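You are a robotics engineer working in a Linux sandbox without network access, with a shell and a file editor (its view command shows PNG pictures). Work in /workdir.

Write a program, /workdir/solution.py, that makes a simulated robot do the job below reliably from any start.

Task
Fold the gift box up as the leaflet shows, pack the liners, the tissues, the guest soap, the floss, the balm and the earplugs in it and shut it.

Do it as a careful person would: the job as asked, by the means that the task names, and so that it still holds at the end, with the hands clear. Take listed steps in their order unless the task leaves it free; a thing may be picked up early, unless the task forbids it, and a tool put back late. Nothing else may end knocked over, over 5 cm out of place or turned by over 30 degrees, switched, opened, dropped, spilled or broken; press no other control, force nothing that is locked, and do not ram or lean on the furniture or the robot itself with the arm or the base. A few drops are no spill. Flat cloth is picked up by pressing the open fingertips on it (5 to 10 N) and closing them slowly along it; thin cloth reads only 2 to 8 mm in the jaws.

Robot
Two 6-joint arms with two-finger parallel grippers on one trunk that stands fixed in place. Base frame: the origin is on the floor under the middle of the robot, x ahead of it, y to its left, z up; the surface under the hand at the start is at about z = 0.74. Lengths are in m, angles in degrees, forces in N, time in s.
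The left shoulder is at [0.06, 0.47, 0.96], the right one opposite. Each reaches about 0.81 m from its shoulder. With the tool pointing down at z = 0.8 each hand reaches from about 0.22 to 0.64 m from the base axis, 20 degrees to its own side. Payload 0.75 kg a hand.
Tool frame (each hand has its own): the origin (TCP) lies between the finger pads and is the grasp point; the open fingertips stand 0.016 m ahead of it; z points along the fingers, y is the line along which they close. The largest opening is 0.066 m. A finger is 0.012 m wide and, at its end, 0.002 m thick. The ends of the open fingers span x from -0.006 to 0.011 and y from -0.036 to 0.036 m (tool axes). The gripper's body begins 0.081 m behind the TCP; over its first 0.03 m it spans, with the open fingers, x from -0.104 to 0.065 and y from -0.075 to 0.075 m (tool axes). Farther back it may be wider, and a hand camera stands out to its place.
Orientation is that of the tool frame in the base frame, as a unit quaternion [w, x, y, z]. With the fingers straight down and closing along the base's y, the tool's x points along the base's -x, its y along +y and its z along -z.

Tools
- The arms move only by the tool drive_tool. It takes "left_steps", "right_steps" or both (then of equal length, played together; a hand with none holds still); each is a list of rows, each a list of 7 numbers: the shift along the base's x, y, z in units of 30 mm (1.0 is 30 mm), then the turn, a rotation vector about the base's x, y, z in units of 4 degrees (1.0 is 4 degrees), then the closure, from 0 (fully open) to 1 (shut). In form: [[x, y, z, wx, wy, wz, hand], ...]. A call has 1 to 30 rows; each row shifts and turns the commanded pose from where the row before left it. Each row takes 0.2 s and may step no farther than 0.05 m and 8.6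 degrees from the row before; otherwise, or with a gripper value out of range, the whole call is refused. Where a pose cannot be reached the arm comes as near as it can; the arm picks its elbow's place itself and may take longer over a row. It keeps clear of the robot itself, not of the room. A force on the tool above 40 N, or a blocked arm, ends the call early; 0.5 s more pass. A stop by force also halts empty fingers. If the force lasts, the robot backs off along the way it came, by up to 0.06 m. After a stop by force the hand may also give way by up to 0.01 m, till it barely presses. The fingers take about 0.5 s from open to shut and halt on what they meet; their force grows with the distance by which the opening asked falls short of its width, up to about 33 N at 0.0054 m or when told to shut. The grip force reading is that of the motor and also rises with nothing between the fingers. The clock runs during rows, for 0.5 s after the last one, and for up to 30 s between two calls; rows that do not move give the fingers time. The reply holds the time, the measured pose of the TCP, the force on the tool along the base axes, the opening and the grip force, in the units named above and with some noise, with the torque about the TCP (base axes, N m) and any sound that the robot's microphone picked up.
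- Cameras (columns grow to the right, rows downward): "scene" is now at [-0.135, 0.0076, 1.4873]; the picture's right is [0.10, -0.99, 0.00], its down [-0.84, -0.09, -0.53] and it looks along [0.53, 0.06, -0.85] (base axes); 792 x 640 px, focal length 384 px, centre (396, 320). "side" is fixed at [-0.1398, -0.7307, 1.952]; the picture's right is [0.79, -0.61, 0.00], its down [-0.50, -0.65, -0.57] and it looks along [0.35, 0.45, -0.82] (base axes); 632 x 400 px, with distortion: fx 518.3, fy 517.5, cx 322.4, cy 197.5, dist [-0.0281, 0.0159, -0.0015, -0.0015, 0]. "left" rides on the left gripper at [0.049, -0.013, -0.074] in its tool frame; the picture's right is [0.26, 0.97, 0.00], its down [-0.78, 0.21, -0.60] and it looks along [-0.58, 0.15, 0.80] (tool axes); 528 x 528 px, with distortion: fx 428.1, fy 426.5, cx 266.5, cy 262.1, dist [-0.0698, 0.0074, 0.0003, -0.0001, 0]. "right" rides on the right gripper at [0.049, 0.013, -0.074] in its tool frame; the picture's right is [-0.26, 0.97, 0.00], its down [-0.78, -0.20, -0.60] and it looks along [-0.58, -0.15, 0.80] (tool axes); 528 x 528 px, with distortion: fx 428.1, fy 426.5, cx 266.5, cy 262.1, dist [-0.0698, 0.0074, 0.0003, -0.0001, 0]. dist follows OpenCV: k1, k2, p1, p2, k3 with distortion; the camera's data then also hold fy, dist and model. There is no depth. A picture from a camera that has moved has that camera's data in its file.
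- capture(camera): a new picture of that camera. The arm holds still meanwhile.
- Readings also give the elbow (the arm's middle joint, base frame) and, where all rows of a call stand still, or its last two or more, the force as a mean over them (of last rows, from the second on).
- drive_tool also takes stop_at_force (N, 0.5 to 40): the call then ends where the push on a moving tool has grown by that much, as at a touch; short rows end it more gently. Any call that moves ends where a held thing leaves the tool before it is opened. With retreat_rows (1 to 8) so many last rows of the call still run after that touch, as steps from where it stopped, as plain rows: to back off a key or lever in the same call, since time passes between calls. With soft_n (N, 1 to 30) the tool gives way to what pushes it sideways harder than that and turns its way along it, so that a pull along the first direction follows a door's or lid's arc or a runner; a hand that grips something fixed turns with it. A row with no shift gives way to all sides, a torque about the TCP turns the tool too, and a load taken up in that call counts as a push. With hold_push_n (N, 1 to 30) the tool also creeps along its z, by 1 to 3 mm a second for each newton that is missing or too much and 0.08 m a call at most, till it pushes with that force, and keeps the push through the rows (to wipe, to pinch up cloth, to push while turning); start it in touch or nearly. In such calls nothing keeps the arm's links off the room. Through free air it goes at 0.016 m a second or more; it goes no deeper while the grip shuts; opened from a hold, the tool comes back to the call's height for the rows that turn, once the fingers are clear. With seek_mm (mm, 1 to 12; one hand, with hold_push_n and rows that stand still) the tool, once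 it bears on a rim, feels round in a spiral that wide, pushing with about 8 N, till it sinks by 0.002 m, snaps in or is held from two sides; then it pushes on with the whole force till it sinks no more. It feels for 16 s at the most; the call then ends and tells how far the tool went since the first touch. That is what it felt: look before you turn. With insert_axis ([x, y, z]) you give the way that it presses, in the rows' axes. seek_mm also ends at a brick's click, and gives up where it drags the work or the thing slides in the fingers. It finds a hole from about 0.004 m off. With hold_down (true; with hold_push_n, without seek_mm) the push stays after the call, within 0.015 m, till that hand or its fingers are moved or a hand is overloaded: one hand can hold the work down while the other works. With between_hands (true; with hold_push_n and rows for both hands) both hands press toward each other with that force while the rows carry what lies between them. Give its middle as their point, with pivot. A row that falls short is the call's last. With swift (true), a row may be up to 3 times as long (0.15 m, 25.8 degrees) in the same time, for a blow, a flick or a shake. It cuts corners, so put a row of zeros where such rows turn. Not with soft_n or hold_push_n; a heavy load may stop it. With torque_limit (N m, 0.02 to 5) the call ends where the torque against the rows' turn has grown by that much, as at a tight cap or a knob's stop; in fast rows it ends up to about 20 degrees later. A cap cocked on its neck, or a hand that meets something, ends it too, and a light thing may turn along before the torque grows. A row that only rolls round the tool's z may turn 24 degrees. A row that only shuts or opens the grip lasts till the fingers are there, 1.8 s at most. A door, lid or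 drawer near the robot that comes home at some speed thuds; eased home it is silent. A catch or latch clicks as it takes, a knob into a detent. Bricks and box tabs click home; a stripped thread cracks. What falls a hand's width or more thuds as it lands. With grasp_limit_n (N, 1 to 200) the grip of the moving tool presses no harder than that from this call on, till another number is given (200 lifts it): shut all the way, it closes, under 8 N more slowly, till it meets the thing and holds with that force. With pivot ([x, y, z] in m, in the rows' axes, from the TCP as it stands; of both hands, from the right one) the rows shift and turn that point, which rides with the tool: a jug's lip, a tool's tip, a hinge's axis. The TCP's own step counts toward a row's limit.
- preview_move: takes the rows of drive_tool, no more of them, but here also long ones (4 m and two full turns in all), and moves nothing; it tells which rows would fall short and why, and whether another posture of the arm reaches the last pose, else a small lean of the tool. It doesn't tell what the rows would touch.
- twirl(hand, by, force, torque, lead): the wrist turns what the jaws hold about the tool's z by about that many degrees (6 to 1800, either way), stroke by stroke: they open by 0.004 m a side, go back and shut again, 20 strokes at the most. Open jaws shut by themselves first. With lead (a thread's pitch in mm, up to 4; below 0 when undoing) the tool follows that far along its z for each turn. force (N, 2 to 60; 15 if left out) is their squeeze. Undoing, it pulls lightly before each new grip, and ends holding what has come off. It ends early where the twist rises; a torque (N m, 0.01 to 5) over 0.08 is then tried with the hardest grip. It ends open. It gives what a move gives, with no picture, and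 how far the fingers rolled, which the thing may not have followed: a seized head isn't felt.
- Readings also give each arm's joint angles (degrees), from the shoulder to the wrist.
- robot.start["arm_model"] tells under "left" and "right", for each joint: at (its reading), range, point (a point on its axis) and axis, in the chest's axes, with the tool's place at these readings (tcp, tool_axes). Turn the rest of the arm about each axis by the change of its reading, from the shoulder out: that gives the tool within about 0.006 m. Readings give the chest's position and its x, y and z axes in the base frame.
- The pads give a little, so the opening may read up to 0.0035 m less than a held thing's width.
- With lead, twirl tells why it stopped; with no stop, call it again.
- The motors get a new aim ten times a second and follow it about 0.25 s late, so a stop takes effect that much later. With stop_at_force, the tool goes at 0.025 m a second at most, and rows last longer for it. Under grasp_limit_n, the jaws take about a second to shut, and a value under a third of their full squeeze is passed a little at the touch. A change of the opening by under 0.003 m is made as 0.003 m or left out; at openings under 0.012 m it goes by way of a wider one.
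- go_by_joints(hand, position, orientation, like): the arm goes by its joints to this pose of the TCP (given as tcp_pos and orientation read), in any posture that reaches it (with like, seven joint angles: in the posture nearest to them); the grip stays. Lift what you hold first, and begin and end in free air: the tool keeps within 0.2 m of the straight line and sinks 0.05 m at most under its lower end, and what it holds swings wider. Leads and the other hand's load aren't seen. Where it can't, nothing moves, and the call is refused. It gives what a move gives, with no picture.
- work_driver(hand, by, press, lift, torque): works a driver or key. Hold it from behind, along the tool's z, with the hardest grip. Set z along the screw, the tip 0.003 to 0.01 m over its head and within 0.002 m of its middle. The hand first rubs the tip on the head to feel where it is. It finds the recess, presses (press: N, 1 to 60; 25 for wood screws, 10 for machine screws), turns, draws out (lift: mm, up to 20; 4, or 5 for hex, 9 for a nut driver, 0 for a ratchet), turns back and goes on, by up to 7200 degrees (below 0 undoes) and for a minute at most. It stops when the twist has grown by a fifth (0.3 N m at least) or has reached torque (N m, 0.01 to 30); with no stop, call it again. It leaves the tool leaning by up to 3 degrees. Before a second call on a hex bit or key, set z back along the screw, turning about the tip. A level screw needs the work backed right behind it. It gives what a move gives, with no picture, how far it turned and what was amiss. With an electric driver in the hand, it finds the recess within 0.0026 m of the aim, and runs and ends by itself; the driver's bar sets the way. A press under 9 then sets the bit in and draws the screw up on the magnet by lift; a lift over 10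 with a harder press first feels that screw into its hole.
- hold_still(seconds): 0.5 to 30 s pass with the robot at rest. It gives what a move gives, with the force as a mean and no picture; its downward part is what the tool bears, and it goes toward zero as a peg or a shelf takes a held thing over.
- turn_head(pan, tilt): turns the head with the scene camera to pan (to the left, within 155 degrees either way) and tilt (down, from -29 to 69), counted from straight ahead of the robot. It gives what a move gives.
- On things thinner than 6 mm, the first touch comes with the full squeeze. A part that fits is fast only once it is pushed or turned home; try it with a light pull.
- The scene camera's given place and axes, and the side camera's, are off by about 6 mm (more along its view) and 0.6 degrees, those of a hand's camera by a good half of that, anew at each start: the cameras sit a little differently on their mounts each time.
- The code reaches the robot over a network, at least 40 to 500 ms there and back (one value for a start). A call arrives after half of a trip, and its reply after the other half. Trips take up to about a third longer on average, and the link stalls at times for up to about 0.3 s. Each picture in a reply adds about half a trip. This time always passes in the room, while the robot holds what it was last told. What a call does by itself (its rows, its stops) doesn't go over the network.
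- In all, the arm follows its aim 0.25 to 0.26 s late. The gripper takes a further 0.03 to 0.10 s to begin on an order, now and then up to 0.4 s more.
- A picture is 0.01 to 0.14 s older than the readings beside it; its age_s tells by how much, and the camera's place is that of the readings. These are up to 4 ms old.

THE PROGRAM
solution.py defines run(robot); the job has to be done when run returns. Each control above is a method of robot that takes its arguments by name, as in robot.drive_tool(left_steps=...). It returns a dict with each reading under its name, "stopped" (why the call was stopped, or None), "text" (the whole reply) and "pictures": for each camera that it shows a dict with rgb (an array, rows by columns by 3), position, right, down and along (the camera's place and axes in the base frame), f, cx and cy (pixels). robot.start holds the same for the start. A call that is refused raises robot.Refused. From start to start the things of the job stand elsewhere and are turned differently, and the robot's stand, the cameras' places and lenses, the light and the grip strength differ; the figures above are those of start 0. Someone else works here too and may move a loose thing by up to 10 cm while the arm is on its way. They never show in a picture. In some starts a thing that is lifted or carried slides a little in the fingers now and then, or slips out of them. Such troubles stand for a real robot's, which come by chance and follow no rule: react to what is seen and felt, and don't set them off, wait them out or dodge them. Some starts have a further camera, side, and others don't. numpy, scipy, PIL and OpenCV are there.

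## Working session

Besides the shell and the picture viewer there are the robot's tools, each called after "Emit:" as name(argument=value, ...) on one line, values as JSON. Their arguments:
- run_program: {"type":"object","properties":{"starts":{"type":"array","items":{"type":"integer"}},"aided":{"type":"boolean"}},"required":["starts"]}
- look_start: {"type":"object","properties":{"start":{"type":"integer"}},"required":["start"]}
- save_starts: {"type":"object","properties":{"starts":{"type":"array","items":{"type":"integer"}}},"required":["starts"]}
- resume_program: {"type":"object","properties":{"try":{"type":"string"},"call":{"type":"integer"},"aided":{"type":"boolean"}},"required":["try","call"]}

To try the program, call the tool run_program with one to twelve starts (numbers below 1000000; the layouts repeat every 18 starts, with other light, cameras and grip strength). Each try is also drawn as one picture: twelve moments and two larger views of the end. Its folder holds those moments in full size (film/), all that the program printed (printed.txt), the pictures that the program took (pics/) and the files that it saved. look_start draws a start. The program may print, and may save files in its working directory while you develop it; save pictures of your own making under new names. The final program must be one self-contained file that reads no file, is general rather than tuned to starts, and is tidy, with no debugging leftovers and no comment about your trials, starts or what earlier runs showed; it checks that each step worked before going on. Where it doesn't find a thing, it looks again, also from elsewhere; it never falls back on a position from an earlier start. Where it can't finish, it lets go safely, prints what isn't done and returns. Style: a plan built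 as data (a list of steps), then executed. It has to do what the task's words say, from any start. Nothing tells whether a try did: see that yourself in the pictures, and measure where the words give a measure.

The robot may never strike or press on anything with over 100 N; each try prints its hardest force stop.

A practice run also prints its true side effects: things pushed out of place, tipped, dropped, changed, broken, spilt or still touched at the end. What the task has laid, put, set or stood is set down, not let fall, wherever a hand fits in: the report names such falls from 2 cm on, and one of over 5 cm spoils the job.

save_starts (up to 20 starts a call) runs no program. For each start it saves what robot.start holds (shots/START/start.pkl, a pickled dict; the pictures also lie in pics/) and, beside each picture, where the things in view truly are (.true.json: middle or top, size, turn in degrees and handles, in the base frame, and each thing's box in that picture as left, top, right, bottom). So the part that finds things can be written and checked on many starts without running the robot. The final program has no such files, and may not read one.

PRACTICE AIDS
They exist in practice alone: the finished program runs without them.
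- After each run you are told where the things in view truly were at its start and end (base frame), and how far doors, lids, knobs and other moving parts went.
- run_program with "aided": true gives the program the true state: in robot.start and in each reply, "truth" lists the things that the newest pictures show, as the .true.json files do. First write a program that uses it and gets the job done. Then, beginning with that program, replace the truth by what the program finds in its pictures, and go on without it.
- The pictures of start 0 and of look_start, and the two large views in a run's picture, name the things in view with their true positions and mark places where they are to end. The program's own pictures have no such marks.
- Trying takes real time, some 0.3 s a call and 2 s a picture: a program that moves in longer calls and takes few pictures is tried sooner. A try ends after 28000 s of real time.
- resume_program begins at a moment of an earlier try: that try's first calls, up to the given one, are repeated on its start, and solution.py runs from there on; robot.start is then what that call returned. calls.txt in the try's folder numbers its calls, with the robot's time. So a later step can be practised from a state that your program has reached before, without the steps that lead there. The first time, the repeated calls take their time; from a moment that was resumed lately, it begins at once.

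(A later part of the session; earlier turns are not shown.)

```bash
cd /workdir; df -h . | tail -1; du -sh runs; for r in 067 069 070 071 072 073 074 075 076 077; do echo == $r; sed -n '/^def run/,$p' runs/${r}_start16/solution.py | head -24 | cut -c1-260; cat runs/${r}_start16/log.txt | cut -c1-200 | tail -14; done
```

```text
/dev/vda        252G  2.5G   79G   3% /
951M	runs
== 067
def run(robot):
    j=resume(robot,'040_start16/sides'); L,R=j.left,j.right
    j.cams=('scene',); j.see('begin')
    for end in ('back','front'):
        for s in (1,-1): j.fold_ear(end,s)
    j.see('all'); j.save('ears')
    j.raise_front(); j.save('tilt')
    j.curl_top(); j.save('curl')
    j.bring(.335,-.13,[(0,-45,50),(0,-55,35)]); j.save('C')
    j.lock_front(); j.save('locked')
    j.bring(.385,-.135); j.save('D')
 call 267 box [ 356.2 -213.6] 0.3 tilt 0 {'front ear-': 85.6, 'front ear+': 85.9, 'side-': 73.7, 'side+': 78.7, 'back ear-': 74.8}
all call 270 box [ 353.9 -209.7] 0.6 tilt 0 {'back ear-': 74.8, 'back ear+': 85.9}
saved ears at call 270
   #274 drive_tool: the right upper arm leant on something, up to 19 N
 call 280 box [ 356.2 -209.1] 1.7 tilt 0 {'side+': 88.2, 'back ear+': 85.9, 'front ear+': 85.6, 'front': 30.9}
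saved tilt at call 280
 call 284 box [ 355.8 -227.4] 2.2 tilt 0 {'inner': 1.0, 'rim': 56.1, 'front': 17.1, 'front ear-': 84.2, 'front ear+': 85.4, 'side-': 73.8, 'side+': 87.9}
saved curl at call 286
 call 292 box [ 338.6 -137. ] 2.0 tilt 0 {'inner': 1.0, 'rim': 55.1}
saved C at call 292
 call 307 box [ 338.  -137.3] 2.3 tilt 0 {'rim': 56.8, 'back ear-': 74.8}
saved locked at call 307
 call 313 box [ 378.1 -134.9] 2.0 tilt 0 {'rim': 56.3, 'inner': 39.0, 'back ear-': 74.8}
saved D at call 313
== 069
def run(robot):
    j=resume(robot,'067_start16/C'); L,R=j.left,j.right
    j.cams=('scene',); j.see('begin')
    for q1 in (47,20):
      for q2 in (45,54,58,62,66):
        q=np.array([q1,q2,37,-18,60,100.]); p=R.true_pose(q)
        j.move({R:[Aim(p,.04)]*3}); log(q,p.p,R.joints,R.force)
    j.stand_off(R)
    a,b=Job(j.body,Box(on_table(.354,-.21,0),j.box.folds)).tilt_ways(R,'front',1,-.01)
    for k in (5,12,17,19,21):
        j.move({R:[a[k].shifted(UP*.03*(k<17)).shifted(UP*.03*(k<12)).opened(.04)]*3}); log(k,R.joints,R.force)
    j.see('x',('scene','side'))
[ 47.  58.  37. -18.  60. 100.] [ 0.6 -0.   0.9] [ 47.1  58.   36.1 -17.9  60.8  99.5] [-16.3 -16.6   0.5]
[ 47.  62.  37. -18.  60. 100.] [ 0.5 -0.   0.8] [ 47.1  61.7  36.8 -17.9  60.7  99.9] [-16.1 -17.5   0.8]
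[ 47.  66.  37. -18.  60. 100.] [ 0.5 -0.   0.8] [ 47.1  65.4  37.1 -18.   60.3  99.6] [-7.1 -7.7  2.4]
[ 20.  45.  37. -18.  60. 100.] [ 0.7 -0.3  1. ] [ 19.8  45.6  35.2 -17.6  61.3  99.4] [2.9 1.7 3.6]
[ 20.  54.  37. -18.  60. 100.] [ 0.7 -0.3  0.9] [ 19.8  54.1  36.1 -18.   60.9  99.9] [-21.9  -8.8  -3.2]
[ 20.  58.  37. -18.  60. 100.] [ 0.7 -0.3  0.9] [ 19.7  57.9  36.3 -17.8  60.6  99.9] [-14.   -4.4   0.5]
[ 20.  62.  37. -18.  60. 100.] [ 0.7 -0.3  0.8] [ 19.7  62.   35.7 -17.7  61.1  99.6] [-21.6  -9.2   1.9]
[ 20.  66.  37. -18.  60. 100.] [ 0.7 -0.3  0.8] [ 19.7  65.   37.1 -17.9  60.4  99.5] [-5.3 -3.3  4.1]
5 [ 12.5  27.5 107.7  62.1  50.1  56.5] [-9.7 -2.7  3.7]
12 [ 27.   26.1  94.5  19.5  51.1 102.8] [-10.9  -5.9   0.2]
17 [ 39.4  38.1  73.3  -5.2  71.8 127.2] [-10.9 -10.2  -0.3]
19 [ 43.5  45.8  59.9 -11.5  85.  131.4] [-12.8 -13.6  -0.6]
21 [ 46.9  56.6  41.3 -17.  100.1 131.7] [-15.4 -17.2   0.3]
x call 312 box [ 338.7 -137. ] 2.1 tilt 0 {'side+': 87.6, 'front ear+': 85.2, 'back ear+': 85.4, 'front': 20.8, 'inner': 1.0, 'rim': 55.1}
== 070
def run(robot):
    j=resume(robot,'067_start16/ears'); L,R=j.left,j.right
    j.cams=('scene',)
    up, down = j.tilt_ways(R, 'front', 1, -0.01)
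    crease = Crease(j.box, 'front')
    boxes = [Box(about(crease.origin, crease.axis, -angle) @ j.box.pose, {**j.box.folds, 'front': angle}) for angle in (25, 50, 72)]
    j.hold(L, [(0, 106, 24)], up, boxes); j.move({R:R.way_to(aim_of(up[0]),CLEAR)})
    for a,b in ((0,6),(6,12),(12,17),(17,20),(20,24),(24,40)):
        j.against(R,up[a:b],grasp_limit_n=200); j.note('%d'%b,('side','scene')); log(R.joints)
    j.stand_off(L); j.move({R:down}); j.see(); j.save('tilt')
      call 282 box [ 354.1 -187. ] 0.8 tilt 46 {'front': 46.0, 'rim': 0.6, 'side+': 89.4, 'back ear+': 85.9, 'front ear-': 84.5, 'front ear+': 86.3, 'back': -1.6}
[ 37.5  35.6  78.9  -0.8  65.5 123.8]
   20 t 840 L [-2.  -2.5 -0.9] [-2.8  5.  18.6] 24 R [-4.   3.4  3.6] [-11.1  -9.4  -2.7] 2 []
      call 285 box [ 353.8 -172. ] 0.5 tilt 60 {'front': 59.7, 'rim': 0.6, 'side+': 90.0, 'back ear+': 85.9, 'front ear-': 84.3, 'front ear+': 87.9, 'side-': 73.7}
[ 43.8  46.   60.2 -10.7  84.3 131. ]
   #286 drive_tool: the right upper arm leant on something, up to 17 N
   24 t 842 L [-1.9 -2.3 -0.9] [-5.6 13.8 17.9] 24 R [-3.5  1.4  3.7] [-16.9 -18.   -1.8] 2 []
      call 288 box [ 353.8 -163. ] 0.6 tilt 67 {'front': 67.3, 'rim': 0.6, 'side+': 89.9, 'back ear+': 85.9, 'front ear-': 84.2, 'front ear+': 88.3, 'side-': 73.7}
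[ 47.2  56.8  41.6 -17.   99.8 131.6]
   40 t 845 L [-1.5 -2.5 -1.5] [ 1.6 -5.6 21.4] 24 R [-2.4 -0.9  2. ] [ 9.8  7.3 -2.5] 2 []
      call 291 box [ 354.6 -198.4] 0.8 tilt 31 {'front': 31.2, 'rim': 0.6, 'side+': 89.1, 'back ear+': 85.9, 'front ear-': 84.2, 'front ear+': 85.3, 'back': -1.7, 'side-': 73.7}
[ 31.2  31.   90.2  10.5  53.3 111.6]
 call 296 box [ 357.2 -209. ] 1.5 tilt 0 {'side+': 88.2, 'back ear+': 85.9, 'front ear+': 85.3, 'front': 30.5}
saved tilt at call 296
== 071
def run(robot):
    j=resume(robot,'067_start16/C'); L,R=j.left,j.right
    j.cams=('scene',); j.see('begin'); j.box=j.box.changed({'front':20.8})
    j.lock_front(); j.save('locked')
    j.bring(.385,-.135); j.save('D')
   8 t 915 L [-1.1  1.8  0. ] [ 3.4 -9.6 -4.9] 9 R [ 0.8 -3.   0.6] [-2.  -2.2 15.3] 40 []
      call 304 box [ 339.9 -137.3] 1.8 tilt 0 {'front': 89.9, 'inner': 109.2, 'rim': 70.9, 'front ear-': 89.6, 'back ear+': 85.4, 'front ear+': 89.6, 'back ear-': 74.8}
   6 t 917 L [-1.1  1.8  0.1] [ 3.9 -8.2 -3.7] 9 R [ 0.8 -2.9  0.6] [-1.5 -2.8 15.8] 40 []
      call 306 box [ 340.1 -137.3] 1.7 tilt 0 {'front': 89.9, 'inner': 109.1, 'rim': 71.0, 'front ear-': 89.6, 'back ear+': 85.4, 'front ear+': 89.6, 'back ear-': 74.8}
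   4 t 919 L [-1.   1.8  0.2] [ 3.8 -8.3 -3.7] 9 R [ 0.8 -2.9  0.6] [-2.5 -1.9 15.7] 40 []
      call 308 box [ 340.3 -137.3] 1.9 tilt 0 {'front': 89.9, 'inner': 108.7, 'rim': 71.4, 'front ear-': 89.6, 'back ear+': 85.4, 'front ear+': 89.6, 'back ear-': 74.8}
   3 t 921 L [-1.   1.9  0.2] [ 2.5 -7.9 -5.9] 9 R [ 0.8 -2.9  0.7] [-2.  -1.9 15.5] 40 []
      call 310 box [ 340.3 -137.3] 1.9 tilt 0 {'front': 89.9, 'inner': 108.3, 'rim': 71.8, 'front ear-': 89.6, 'back ear+': 85.4, 'front ear+': 89.6, 'back ear-': 74.8}
   2 t 924 L [-1.3  1.8  0.3] [ 2.8 -7.2 -5.4] 9 R [ 0.8 -2.8  0.7] [-1.8 -2.6 17. ] 40 []
      call 312 box [ 340.3 -137.3] 1.9 tilt 0 {'front': 89.9, 'inner': 107.9, 'rim': 72.2, 'front ear-': 89.6, 'back ear+': 85.4, 'front ear+': 89.6, 'back ear-': 74.8}
 call 316 box [ 339.9 -137.7] 1.8 tilt 0 {'back ear-': 74.8, 'back ear+': 85.4}
saved locked at call 316
 call 322 box [ 379.4 -133.7] 0.9 tilt 0 {'back ear-': 74.8, 'rim': 78.1}
saved D at call 322
== 072
def run(robot):
    j=resume(robot,'071_start16/locked'); L,R=j.left,j.right
    j.cams=('scene',); j.see('begin'); P=j.box.pose
    a=fingertip_at(P([0,.072,.055]),hand_axes(P.R[:,0],P.R[:,1]*20),gap=.02)
    j.move({L:j.pressing(L,a,3)}); j.note('3'); log(P.inverse()(tip(L))/MM)
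    for N in (8,14,20):
        j.move({L:[L.aim.pushing(-UP*N)]*4}); j.note(str(N)); log(P.inverse()(tip(L))/MM)
    j.move({L:j.lifting(L,TABLE+.08)}); j.note('off')
   3 t 940 L [-2.  -0.6 -1.7] [-3.6  6.4  8.2] 20 R [ 2.2 -2.   4.6] [ 3.4  0.7 -4.8] 40 ['heard: click, click']
      call 319 box [ 339.7 -137.7] 1.8 tilt 0 {'rim': 80.1, 'inner': 98.9, 'front': 90.4, 'front ear+': 89.9, 'front ear-': 89.9, 'side+': 89.9, 'side-': 89.1}
[-2.  71.4 54. ]
   8 t 941 L [-1.9 -0.8 -1.8] [-1.1  3.1 13.9] 20 R [ 2.3 -2.1  5. ] [ 2.4  1.1 -5.3] 40 []
      call 321 box [ 339.7 -137.7] 1.8 tilt 0 {'rim': 80.1, 'inner': 98.9, 'front': 90.5, 'front ear+': 90.1, 'front ear-': 90.1, 'side+': 89.9, 'side-': 89.1}
[-1.9 71.1 53.9]
   14 t 943 L [-2.  -0.1 -1.9] [-3.2  7.4 17.7] 20 R [ 2.6 -2.4  5.3] [ 3.3  0.6 -4.4] 40 []
      call 323 box [ 339.7 -137.7] 1.8 tilt 0 {'rim': 80.1, 'inner': 98.9, 'front': 89.6, 'front ear+': 89.6, 'front ear-': 89.6, 'side+': 89.9, 'side-': 89.1}
[-2.  71.9 53.7]
   20 t 945 L [-1.9 -0.5 -2. ] [ 5.2 -6.7 24.9] 20 R [ 2.8 -2.5  5.6] [ 3.7  0.3 -3.4] 40 []
      call 325 box [ 339.7 -137.8] 1.8 tilt 0 {'rim': 80.1, 'inner': 98.9, 'front': 90.0, 'front ear+': 89.6, 'front ear-': 89.6, 'side+': 89.9, 'side-': 89.1}
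[-1.9 71.4 53.6]
   off t 947 L [-2.1 -0.8 -0.2] [ 3.2 -3.4 -5.6] 20 R [ 2.7 -2.3  6.2] [ 3.5 -0.5 -3.5] 40 []
      call 327 box [ 339.7 -137.6] 1.9 tilt 0 {'rim': 80.2, 'inner': 98.9, 'front': 89.5, 'front ear+': 89.6, 'front ear-': 89.6, 'side+': 89.9, 'side-': 89.1}
== 073
def run(robot):
    j=resume(robot,'071_start16/D'); L,R=j.left,j.right
    j.cams=('scene',); j.see('begin')
    w=j.squeeze_way('back',-1); j.hold(L,[(0,20,50)],w)
    j.move({R:R.way_to(aim_of(w[0]),TABLE+.1)})
    for a,b in ((0,2),(2,9),(9,13),(13,16),(16,21),(21,40)):
        j.against(R,w[a:b],grasp_limit_n=15); j.note('%d'%b,('scene','right')); log('   tips',[j.box.pose.inverse()(tip(R,f))/MM for f in (-1,1)], R.aim.gap)
    j.stand_off(L,R); j.see(); j.save('D')
      call 334 box [ 379.9 -132.7] 1.5 tilt 0 {'back ear-': 131.4, 'inner': 84.3, 'front': 89.5, 'rim': 94.9, 'side-': 90.2, 'front ear-': 89.6, 'side+': 89.9}
   tips [array([-71.6, -53.1,  32.7]), array([-106.2,  -53.3,   32.7])] 0.03262906862789247
   16 t 966 L [ 0.1 -7.9 10.4] [  9.5 -13.1  25.1] 50 R [ 0.1 -4.5  3.1] [-4.5 -8.2  3.2] 16 []
      call 337 box [ 382.1 -129.4] 3.1 tilt 0 {'back ear-': 159.7, 'side-': 90.8, 'inner': 84.2, 'front': 89.5, 'rim': 94.9, 'front ear-': 89.6, 'side+': 89.9, 'back ear+': 85.3}
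   tips [array([-85.5, -42.3,  32.4]), array([-102. ,  -42.4,   32.5])] 0.016444047299153833
   CLOSE hands/deck [11 42] at [0 0] of 5
   21 t 968 L [-0.  -7.5 10. ] [ 5.2 -6.3 25.4] 50 R [ 2.5 -4.1  3.3] [10.   6.8  0.1] 7 []
      call 340 box [ 382.8 -128.7] 3.7 tilt 0 {'back ear-': 172.0, 'side-': 89.8, 'inner': 84.2, 'front': 89.5, 'rim': 95.0, 'front ear-': 89.6, 'side+': 89.9, 'back ear+': 85.3}
   tips [array([-94. , -39.3,  33.3]), array([-100.7,  -39.3,   33.3])] 0
   40 t 971 L [-0.1 -7.4  9.9] [ 5.  -6.2 25.3] 50 R [ 0.5 -1.3  2.5] [-0.1 -1.8 -7.1] 54 []
      call 343 box [ 382.4 -128.4] 3.6 tilt 0 {'inner': 84.2, 'front': 89.5, 'rim': 95.0, 'back ear-': 94.7, 'front ear-': 89.6, 'side+': 89.9, 'side-': 89.8, 'back ear+': 85.3}
   tips [array([-70.3, -93.8,  85.9]), array([-124.5,  -94. ,   86. ])] 0.05538489732499127
 call 346 box [ 381.8 -120.9] 3.6 tilt 0 {'rim': 95.0, 'front': 89.4}
saved D at call 346
== 074
def run(robot):
    j=resume(robot,'073_start16/D'); L,R=j.left,j.right
    j.cams=('scene',); j.see('begin')
    a,b,c,d=j.raise_ways()
    j.move({L:L.way_to(aim_of(a[0]),CLEAR)+a, R:R.way_to(b[0],CLEAR)},grasp_limit_n=200); j.note('tipped')
    j.move({R:b}); j.note('pinched')
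    j.move({L:c[:13],R:d[:13]}); j.note('broken')
    j.move({L:c[13:24],R:d[13:24]}); j.note('up')
    j.move({L:c[24:],R:d[24:]}); j.note('rest')
    o=R.aim.opened(.05); j.move({R:[o]*3+[o.shifted(-o.pose.R[:,2]*.05)]}); j.note('off',('scene','right'))
    j.see('end'); j.save('back')
   tipped t 987 L [-3.1  0.3 -1.5] [ 5.3 -9.7 -8.7] 2 R [ 0.8 -2.2  5.5] [-5.3  3.8  3.1] 66 []
      call 350 box [ 381.7 -108.3] 3.2 tilt 19 {'side-': 89.8, 'back ear-': 94.6, 'inner': 84.2, 'rim': 94.9, 'front': 89.5, 'back': -1.3, 'back ear+': 85.3}
   pinched t 990 L [-2.6  0.8 -1.3] [ 3.2 -6.3 -6.5] 2 R [ 0.5 -1.7  3.7] [ 3.3 -3.8  4. ] 2 []
      call 352 box [ 381.9 -107.9] 3.5 tilt 19 {'side-': 89.8, 'flap': 0.9, 'back ear-': 94.6, 'lid': -1.8, 'inner': 84.2, 'rim': 94.9, 'front': 89.5, 'back': -3.3}
   broken t 993 L [-0.4  1.6 -4. ] [-6.5 14.2 10.2] 2 R [ 0.6 -3.4  3.7] [ 9.9 -5.2 -2.9] 2 []
      call 354 box [ 385.8 -120.8] 2.8 tilt 1 {'side-': 89.8, 'flap': -1.7, 'back ear-': 94.6, 'lid': 12.9, 'rim': 94.9, 'front': 89.5, 'back': 32.1}
   up t 996 L [-0.3  1.2 -4. ] [-3.9 11.7 10.2] 2 R [ 2.7 -2.3  7.3] [-6.5 -8.2  2.3] 2 []
      call 356 box [ 385.9 -121. ] 3.1 tilt 0 {'side-': 89.8, 'flap': -0.7, 'back ear-': 94.6, 'lid': 14.6, 'back': 84.4, 'rim': 94.9, 'front': 89.5}
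   rest t 998 L [-0.8  1.  -4.1] [-5.1 11.9 10.2] 2 R [ 2.6 -2.7  6.1] [ 4.7 -3.8 10.8] 2 []
      call 358 box [ 385.6 -121. ] 3.3 tilt 0 {'side-': 89.8, 'back ear-': 94.6, 'lid': 5.1, 'back': 55.7, 'rim': 94.9, 'front': 89.5}
   off t 1000 L [-1.   0.8 -4. ] [-2.8 10.3 10.6] 2 R [-1.6 -0.2  2.8] [-0.2  1.  -6. ] 50 []
      call 361 box [ 385.5 -120.8] 3.3 tilt 0 {'side-': 89.8, 'back ear-': 94.6, 'rim': 94.9, 'front': 89.5, 'back': 29.6, 'back ear+': 86.2, 'inner': 84.2}
end call 362 box [ 385.6 -120.9] 3.4 tilt 0 {'side-': 89.8, 'back ear-': 94.6, 'inner': 84.2, 'rim': 94.9, 'front': 89.5, 'back': 29.6, 'back ear+': 86.2}
saved back at call 362
== 075
def run(robot):
    j=resume(robot,'074_start16/back'); L,R=j.left,j.right
    j.cams=('scene',); j.see('begin')
    for s in (1,-1):
        a,b,c,d=j.wing_way(s)
        j.move({R:R.way_to(a[0],TABLE+.13)+a}); j.note('pinched')
        j.move({R:b[:12]}); j.note('half')
        j.move({R:b[12:]}); j.note('peak')
        j.move({R:c}); j.note('dwelt',('scene','right'))
        j.move({R:d}); j.note('off',('scene','right'))
        j.see('end')
    j.save('wings')
      call 376 box [ 383.2 -118.9] 5.3 tilt 1 {'side-': 91.5, 'back ear-': 94.6, 'wing+': 84.5, 'flap': -4.0, 'rim': 94.8, 'front': 89.5, 'back': 32.2, 'lid': -2.2}
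end call 377 box [ 383.4 -118.9] 5.2 tilt 1 {'side-': 91.5, 'back ear-': 94.6, 'wing+': 84.5, 'flap': -4.0, 'rim': 94.8, 'front': 89.5, 'back': 32.2, 'lid': -2.2}
   pinched t 1035 L [-1.3 -0.9 -4.2] [-1.7  3.5 10.8] 2 R [-1.3 -0.5  4.3] [ 1.4 -4.4  3.2] 2 []
      call 379 box [ 383.4 -120.1] 4.7 tilt 1 {'side-': 91.5, 'wing-': 1.1, 'back ear-': 94.6, 'flap': -4.0, 'rim': 94.8, 'lid': -2.5, 'front': 89.5, 'back': 33.5, 'back ear+': 86.1}
   half t 1038 L [-1.5 -1.1 -4.2] [-1.7  0.2  8.8] 2 R [-3.4  0.8  4. ] [ 6.8  1.6 -6.2] 2 []
      call 381 box [ 383.7 -120.9] 4.6 tilt 0 {'side-': 90.5, 'wing-': 62.6, 'back ear-': 94.6, 'flap': -4.0, 'lid': 3.3, 'rim': 94.8, 'back': 35.3, 'front': 89.5, 'back ear+': 86.1}
   peak t 1042 L [-0.8 -0.9 -4.3] [-0.9  1.   9.3] 2 R [-1.8 -1.5  3.9] [-12.4  -1.2   0.9] 2 []
      call 383 box [ 384.2 -119.1] 5.6 tilt 0 {'side-': 90.1, 'wing-': 149.2, 'back ear-': 94.6, 'flap': -34.3, 'lid': -3.7, 'rim': 94.8, 'back': 38.5, 'front': 89.5, 'wing+': 84.5}
   dwelt t 1047 L [-0.6 -0.9 -4.4] [1.5 0.6 8.7] 2 R [-1.  -1.7  3.9] [-9.2 -1.9  0.1] 2 []
      call 386 box [ 384.7 -119.1] 5.6 tilt 0 {'side-': 90.1, 'wing-': 149.8, 'back ear-': 94.6, 'flap': -34.5, 'lid': -4.3, 'rim': 94.8, 'back': 38.9, 'front': 89.5, 'wing+': 84.5}
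   off t 1052 L [-0.6 -0.9 -4.4] [0.4 1.6 9.5] 2 R [-1.6 -0.6  2.5] [ 0.4 -0.1 -6.5] 30 []
      call 389 box [ 384.8 -119.8] 5.1 tilt 0 {'side-': 90.0, 'back ear-': 94.6, 'wing-': 87.6, 'flap': -17.1, 'rim': 94.8, 'front': 89.5, 'back': 32.1, 'lid': -1.9, 'back ear+': 86.1}
end call 390 box [ 384.8 -119.9] 5.1 tilt 0 {'side-': 90.0, 'back ear-': 94.6, 'wing-': 87.6, 'flap': -17.1, 'rim': 94.8, 'front': 89.5, 'back': 32.1, 'lid': -1.9, 'back ear+': 86.1}
saved wings at call 390
== 076
def run(robot):
    j=resume(robot,'075_start16/wings'); L,R=j.left,j.right
    j.cams=('scene',); j.see('begin')
    a,b,c=j.flap_way()
    j.move({R:R.way_to(a[0],TABLE+.13)+a}); j.note('pinched')
    j.move({R:b}); j.note('peak')
    j.move({R:c}); j.note('off',('scene','right')); j.see(); j.save('flap1')
    a,b,c=j.flatten_way()
    j.move({R:R.way_to(a[0],TABLE+.13)+a}); j.note('before')
    j.move({R:b[:6]}); j.note('half')
    j.move({R:b[6:]}); j.note('flat')
    j.body.take(j.body.robot.hold_still(seconds=15)); j.note('held')
    j.move({R:c}); j.note('off',('scene','right'))
    j.body.take(j.body.robot.hold_still(seconds=15)); j.note('rested')
    j.see('end'); j.save('flap2')
   before t 1073 L [-1.5 -1.3 -3.9] [ 0.1 -0.2  9.2] 2 R [-0.7 -0.2  5.6] [ 2.9 -1.   3.6] 29 []
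      call 401 box [ 384.6 -122.1] 3.8 tilt 0 {'side-': 89.8, 'flap': 54.9, 'back ear-': 94.6, 'rim': 94.8, 'front': 89.5, 'back': 23.3, 'wing+': 84.4, 'wing-': 87.5}
   half t 1076 L [-1.6 -1.3 -3.9] [ 0.2  0.6 10. ] 2 R [-2.6  2.8  4.5] [ 1.9 -1.3  4.4] 35 []
      call 403 box [ 384.3 -122.2] 3.8 tilt 0 {'side-': 89.8, 'flap': 55.5, 'back ear-': 94.6, 'rim': 94.8, 'wing+': 84.4, 'front': 89.5, 'back': 33.5, 'wing-': 87.5}
   flat t 1080 L [-1.6 -1.4 -3.9] [-0.2  1.3  9.6] 2 R [ 0.2 -0.5  5.7] [-6.7  1.   4.3] 0 []
      call 405 box [ 384.1 -122.1] 3.9 tilt 0 {'side-': 89.8, 'flap': 55.0, 'back ear-': 94.5, 'wing+': 84.4, 'wing-': 87.5, 'rim': 94.8, 'front': 89.5, 'back': 33.3}
   held t 1096 L [-1.8 -1.4 -4. ] [-0.5  0.3  9.9] 2 R [ 1.5 -0.3  4.6] [-2.5  0.2  3.2] 0 []
      call 407 box [ 384.3 -122.6] 3.8 tilt 0 {'side-': 89.8, 'flap': 55.0, 'back ear-': 94.5, 'wing+': 84.4, 'wing-': 87.5, 'rim': 94.7, 'front': 89.5, 'back': 33.3}
   off t 1098 L [-1.8 -1.4 -4. ] [-0.7  0.2  9.1] 2 R [0.1 1.1 5.7] [-1.7  1.9 -7.7] 37 []
      call 410 box [ 384.3 -122.6] 3.8 tilt 0 {'side-': 89.8, 'back ear-': 94.5, 'flap': 54.9, 'rim': 94.7, 'front': 89.5, 'back': 33.1, 'wing-': 87.5, 'wing+': 84.4}
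   rested t 1114 L [-1.9 -1.4 -4. ] [-0.4 -0.4  9.5] 2 R [ 2.3 -2.   9.6] [ 1.9 -0.1 -4.5] 37 []
      call 412 box [ 384.1 -122.5] 3.8 tilt 0 {'side-': 89.8, 'back ear-': 94.5, 'flap': 54.8, 'rim': 94.7, 'front': 89.5, 'back': 33.1, 'wing-': 87.5, 'wing+': 84.4}
end call 413 box [ 384.1 -122.5] 3.8 tilt 0 {'side-': 89.8, 'back ear-': 94.5, 'flap': 54.8, 'rim': 94.7, 'front': 89.5, 'back': 33.1, 'wing-': 87.5, 'wing+': 84.4}
saved flap2 at call 413
== 077
def run(robot):
    j=resume(robot,'076_start16/flap2'); L,R=j.left,j.right
    j.cams=('scene',); j.see('begin')
    a,b,c=j.flap_way(20,140)
    j.move({R:R.way_to(a[0],TABLE+.16)+a}); j.note('pinched')
    j.move({R:b}); j.note('peak')
    j.move({R:c}); j.see('flap')
    o=L.aim.pushing((0,0,0)); j.move({L:[o]+[o.opened(.03)]*3+[o.opened(.03).shifted(UP*.07)]}); j.see('free')
    g=j.front_grip(); j.move({L:L.way_to(g,CLEAR)+[(g,.015)]+[g.opened(0)]*4+[g.opened(0).pushing(-UP*6)]}); j.see('held'); j.save('held')
    lift,fold,rise,lower,free=j.shut_ways()
    j.move({R:R.way_to(lift[0],TABLE+.16)+lift}); j.note('lifted')
    j.move({R:fold}); j.note('folded',('scene','right'))
    j.move({R:rise}); j.note('risen')
    j.move({L:[g.opened(0)]+[g]*3+[g.shifted(UP*.04+j.box.pose.R[:,1]*.005),g.shifted(UP*.06+j.box.pose.R[:,1]*.2)]}); j.note('left away')
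    j.move({R:lower[:9]}); j.note('half')
    j.move({R:lower[9:]}); j.note('low',('scene','right'))
    j.move({R:free[:2]}); j.note('freed')
    j.move({R:free[2:]}); j.note('pressed',('scene','right'))
    j.move({R:j.lifting(R)}); j.note('off')
    j.body.take(j.body.robot.hold_still(seconds=5)); j.note('rested')
   half t 1163 L [ 0.3  1.7 -2.3] [ 5.8 -8.  -3.1] 32 R [-1.3  2.7  8.1] [-6.1 -8.4  2.6] 25 []
      call 436 box [ 384.2 -130.1] 3.6 tilt 0 {'flap': 119.5, 'lid': 40.4, 'wing+': 84.4, 'wing-': 87.5, 'rim': 93.2, 'front': 89.4, 'back': 90.5}
   CLOSE hands/deck [ 2 95] at [7 8] of 9
   low t 1166 L [ 0.3  1.9 -2.1] [ 4.7 -6.8 -2.1] 32 R [-0.9 -0.1  6.9] [ -6.  -16.8   3.1] 25 []
      call 439 box [ 384.7 -138.3] 2.9 tilt 0 {'flap': 115.1, 'rim': 93.2, 'front': 89.4, 'lid': 74.8, 'wing-': 87.8, 'wing+': 87.8, 'side-': 89.7, 'side+': 89.8, 'inner': 85.9}
   CLOSE hands/deck [ 3 97] at [0 0] of 2
   freed t 1168 L [ 0.3  2.  -1.8] [ 4.9 -5.4 -3.8] 32 R [ 1.8 -0.4 11.2] [ 6.1 12.3 -0.2] 42 []
      call 441 box [ 385.9 -133.8] 2.0 tilt 0 {'flap': 93.1, 'rim': 93.2, 'inner': 86.0, 'front': 89.4, 'lid': 75.2, 'wing-': 87.8, 'wing+': 87.8, 'side-': 89.7}
   pressed t 1170 L [ 0.4  2.2 -1.5] [ 4.  -6.1 -3. ] 32 R [ 1.6 -0.5  9. ] [5.  5.  3.8] 51 []
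      call 444 box [ 387.1 -132.3] 2.7 tilt 0 {'rim': 93.2, 'flap': 34.4, 'inner': 86.0, 'front': 89.5, 'lid': 86.0, 'wing-': 87.9, 'wing+': 87.9, 'side-': 89.7, 'side+': 89.7}
   off t 1172 L [ 0.4  2.1 -1.3] [ 4.4 -5.7 -2.6] 32 R [ 1.7 -1.2  4.1] [ 0.4  0.2 -6.5] 54 []
      call 446 box [ 386.6 -124.8] 2.3 tilt 0 {'flap': 57.0, 'rim': 93.2, 'lid': 73.8, 'front': 89.4, 'wing-': 87.8, 'wing+': 87.8, 'side-': 89.7, 'side+': 89.7}
   rested t 1178 L [ 0.8  2.1 -0.4] [ 3.4 -4.5 -3.6] 32 R [ 2.2 -0.2  6.9] [ 2.3  2.9 -3.8] 54 []
      call 448 box [ 386.7 -123.5] 2.1 tilt 0 {'flap': 57.0, 'rim': 93.1, 'lid': 73.1, 'front': 89.4, 'wing-': 87.8, 'wing+': 87.8, 'side-': 89.7, 'side+': 89.7}
```

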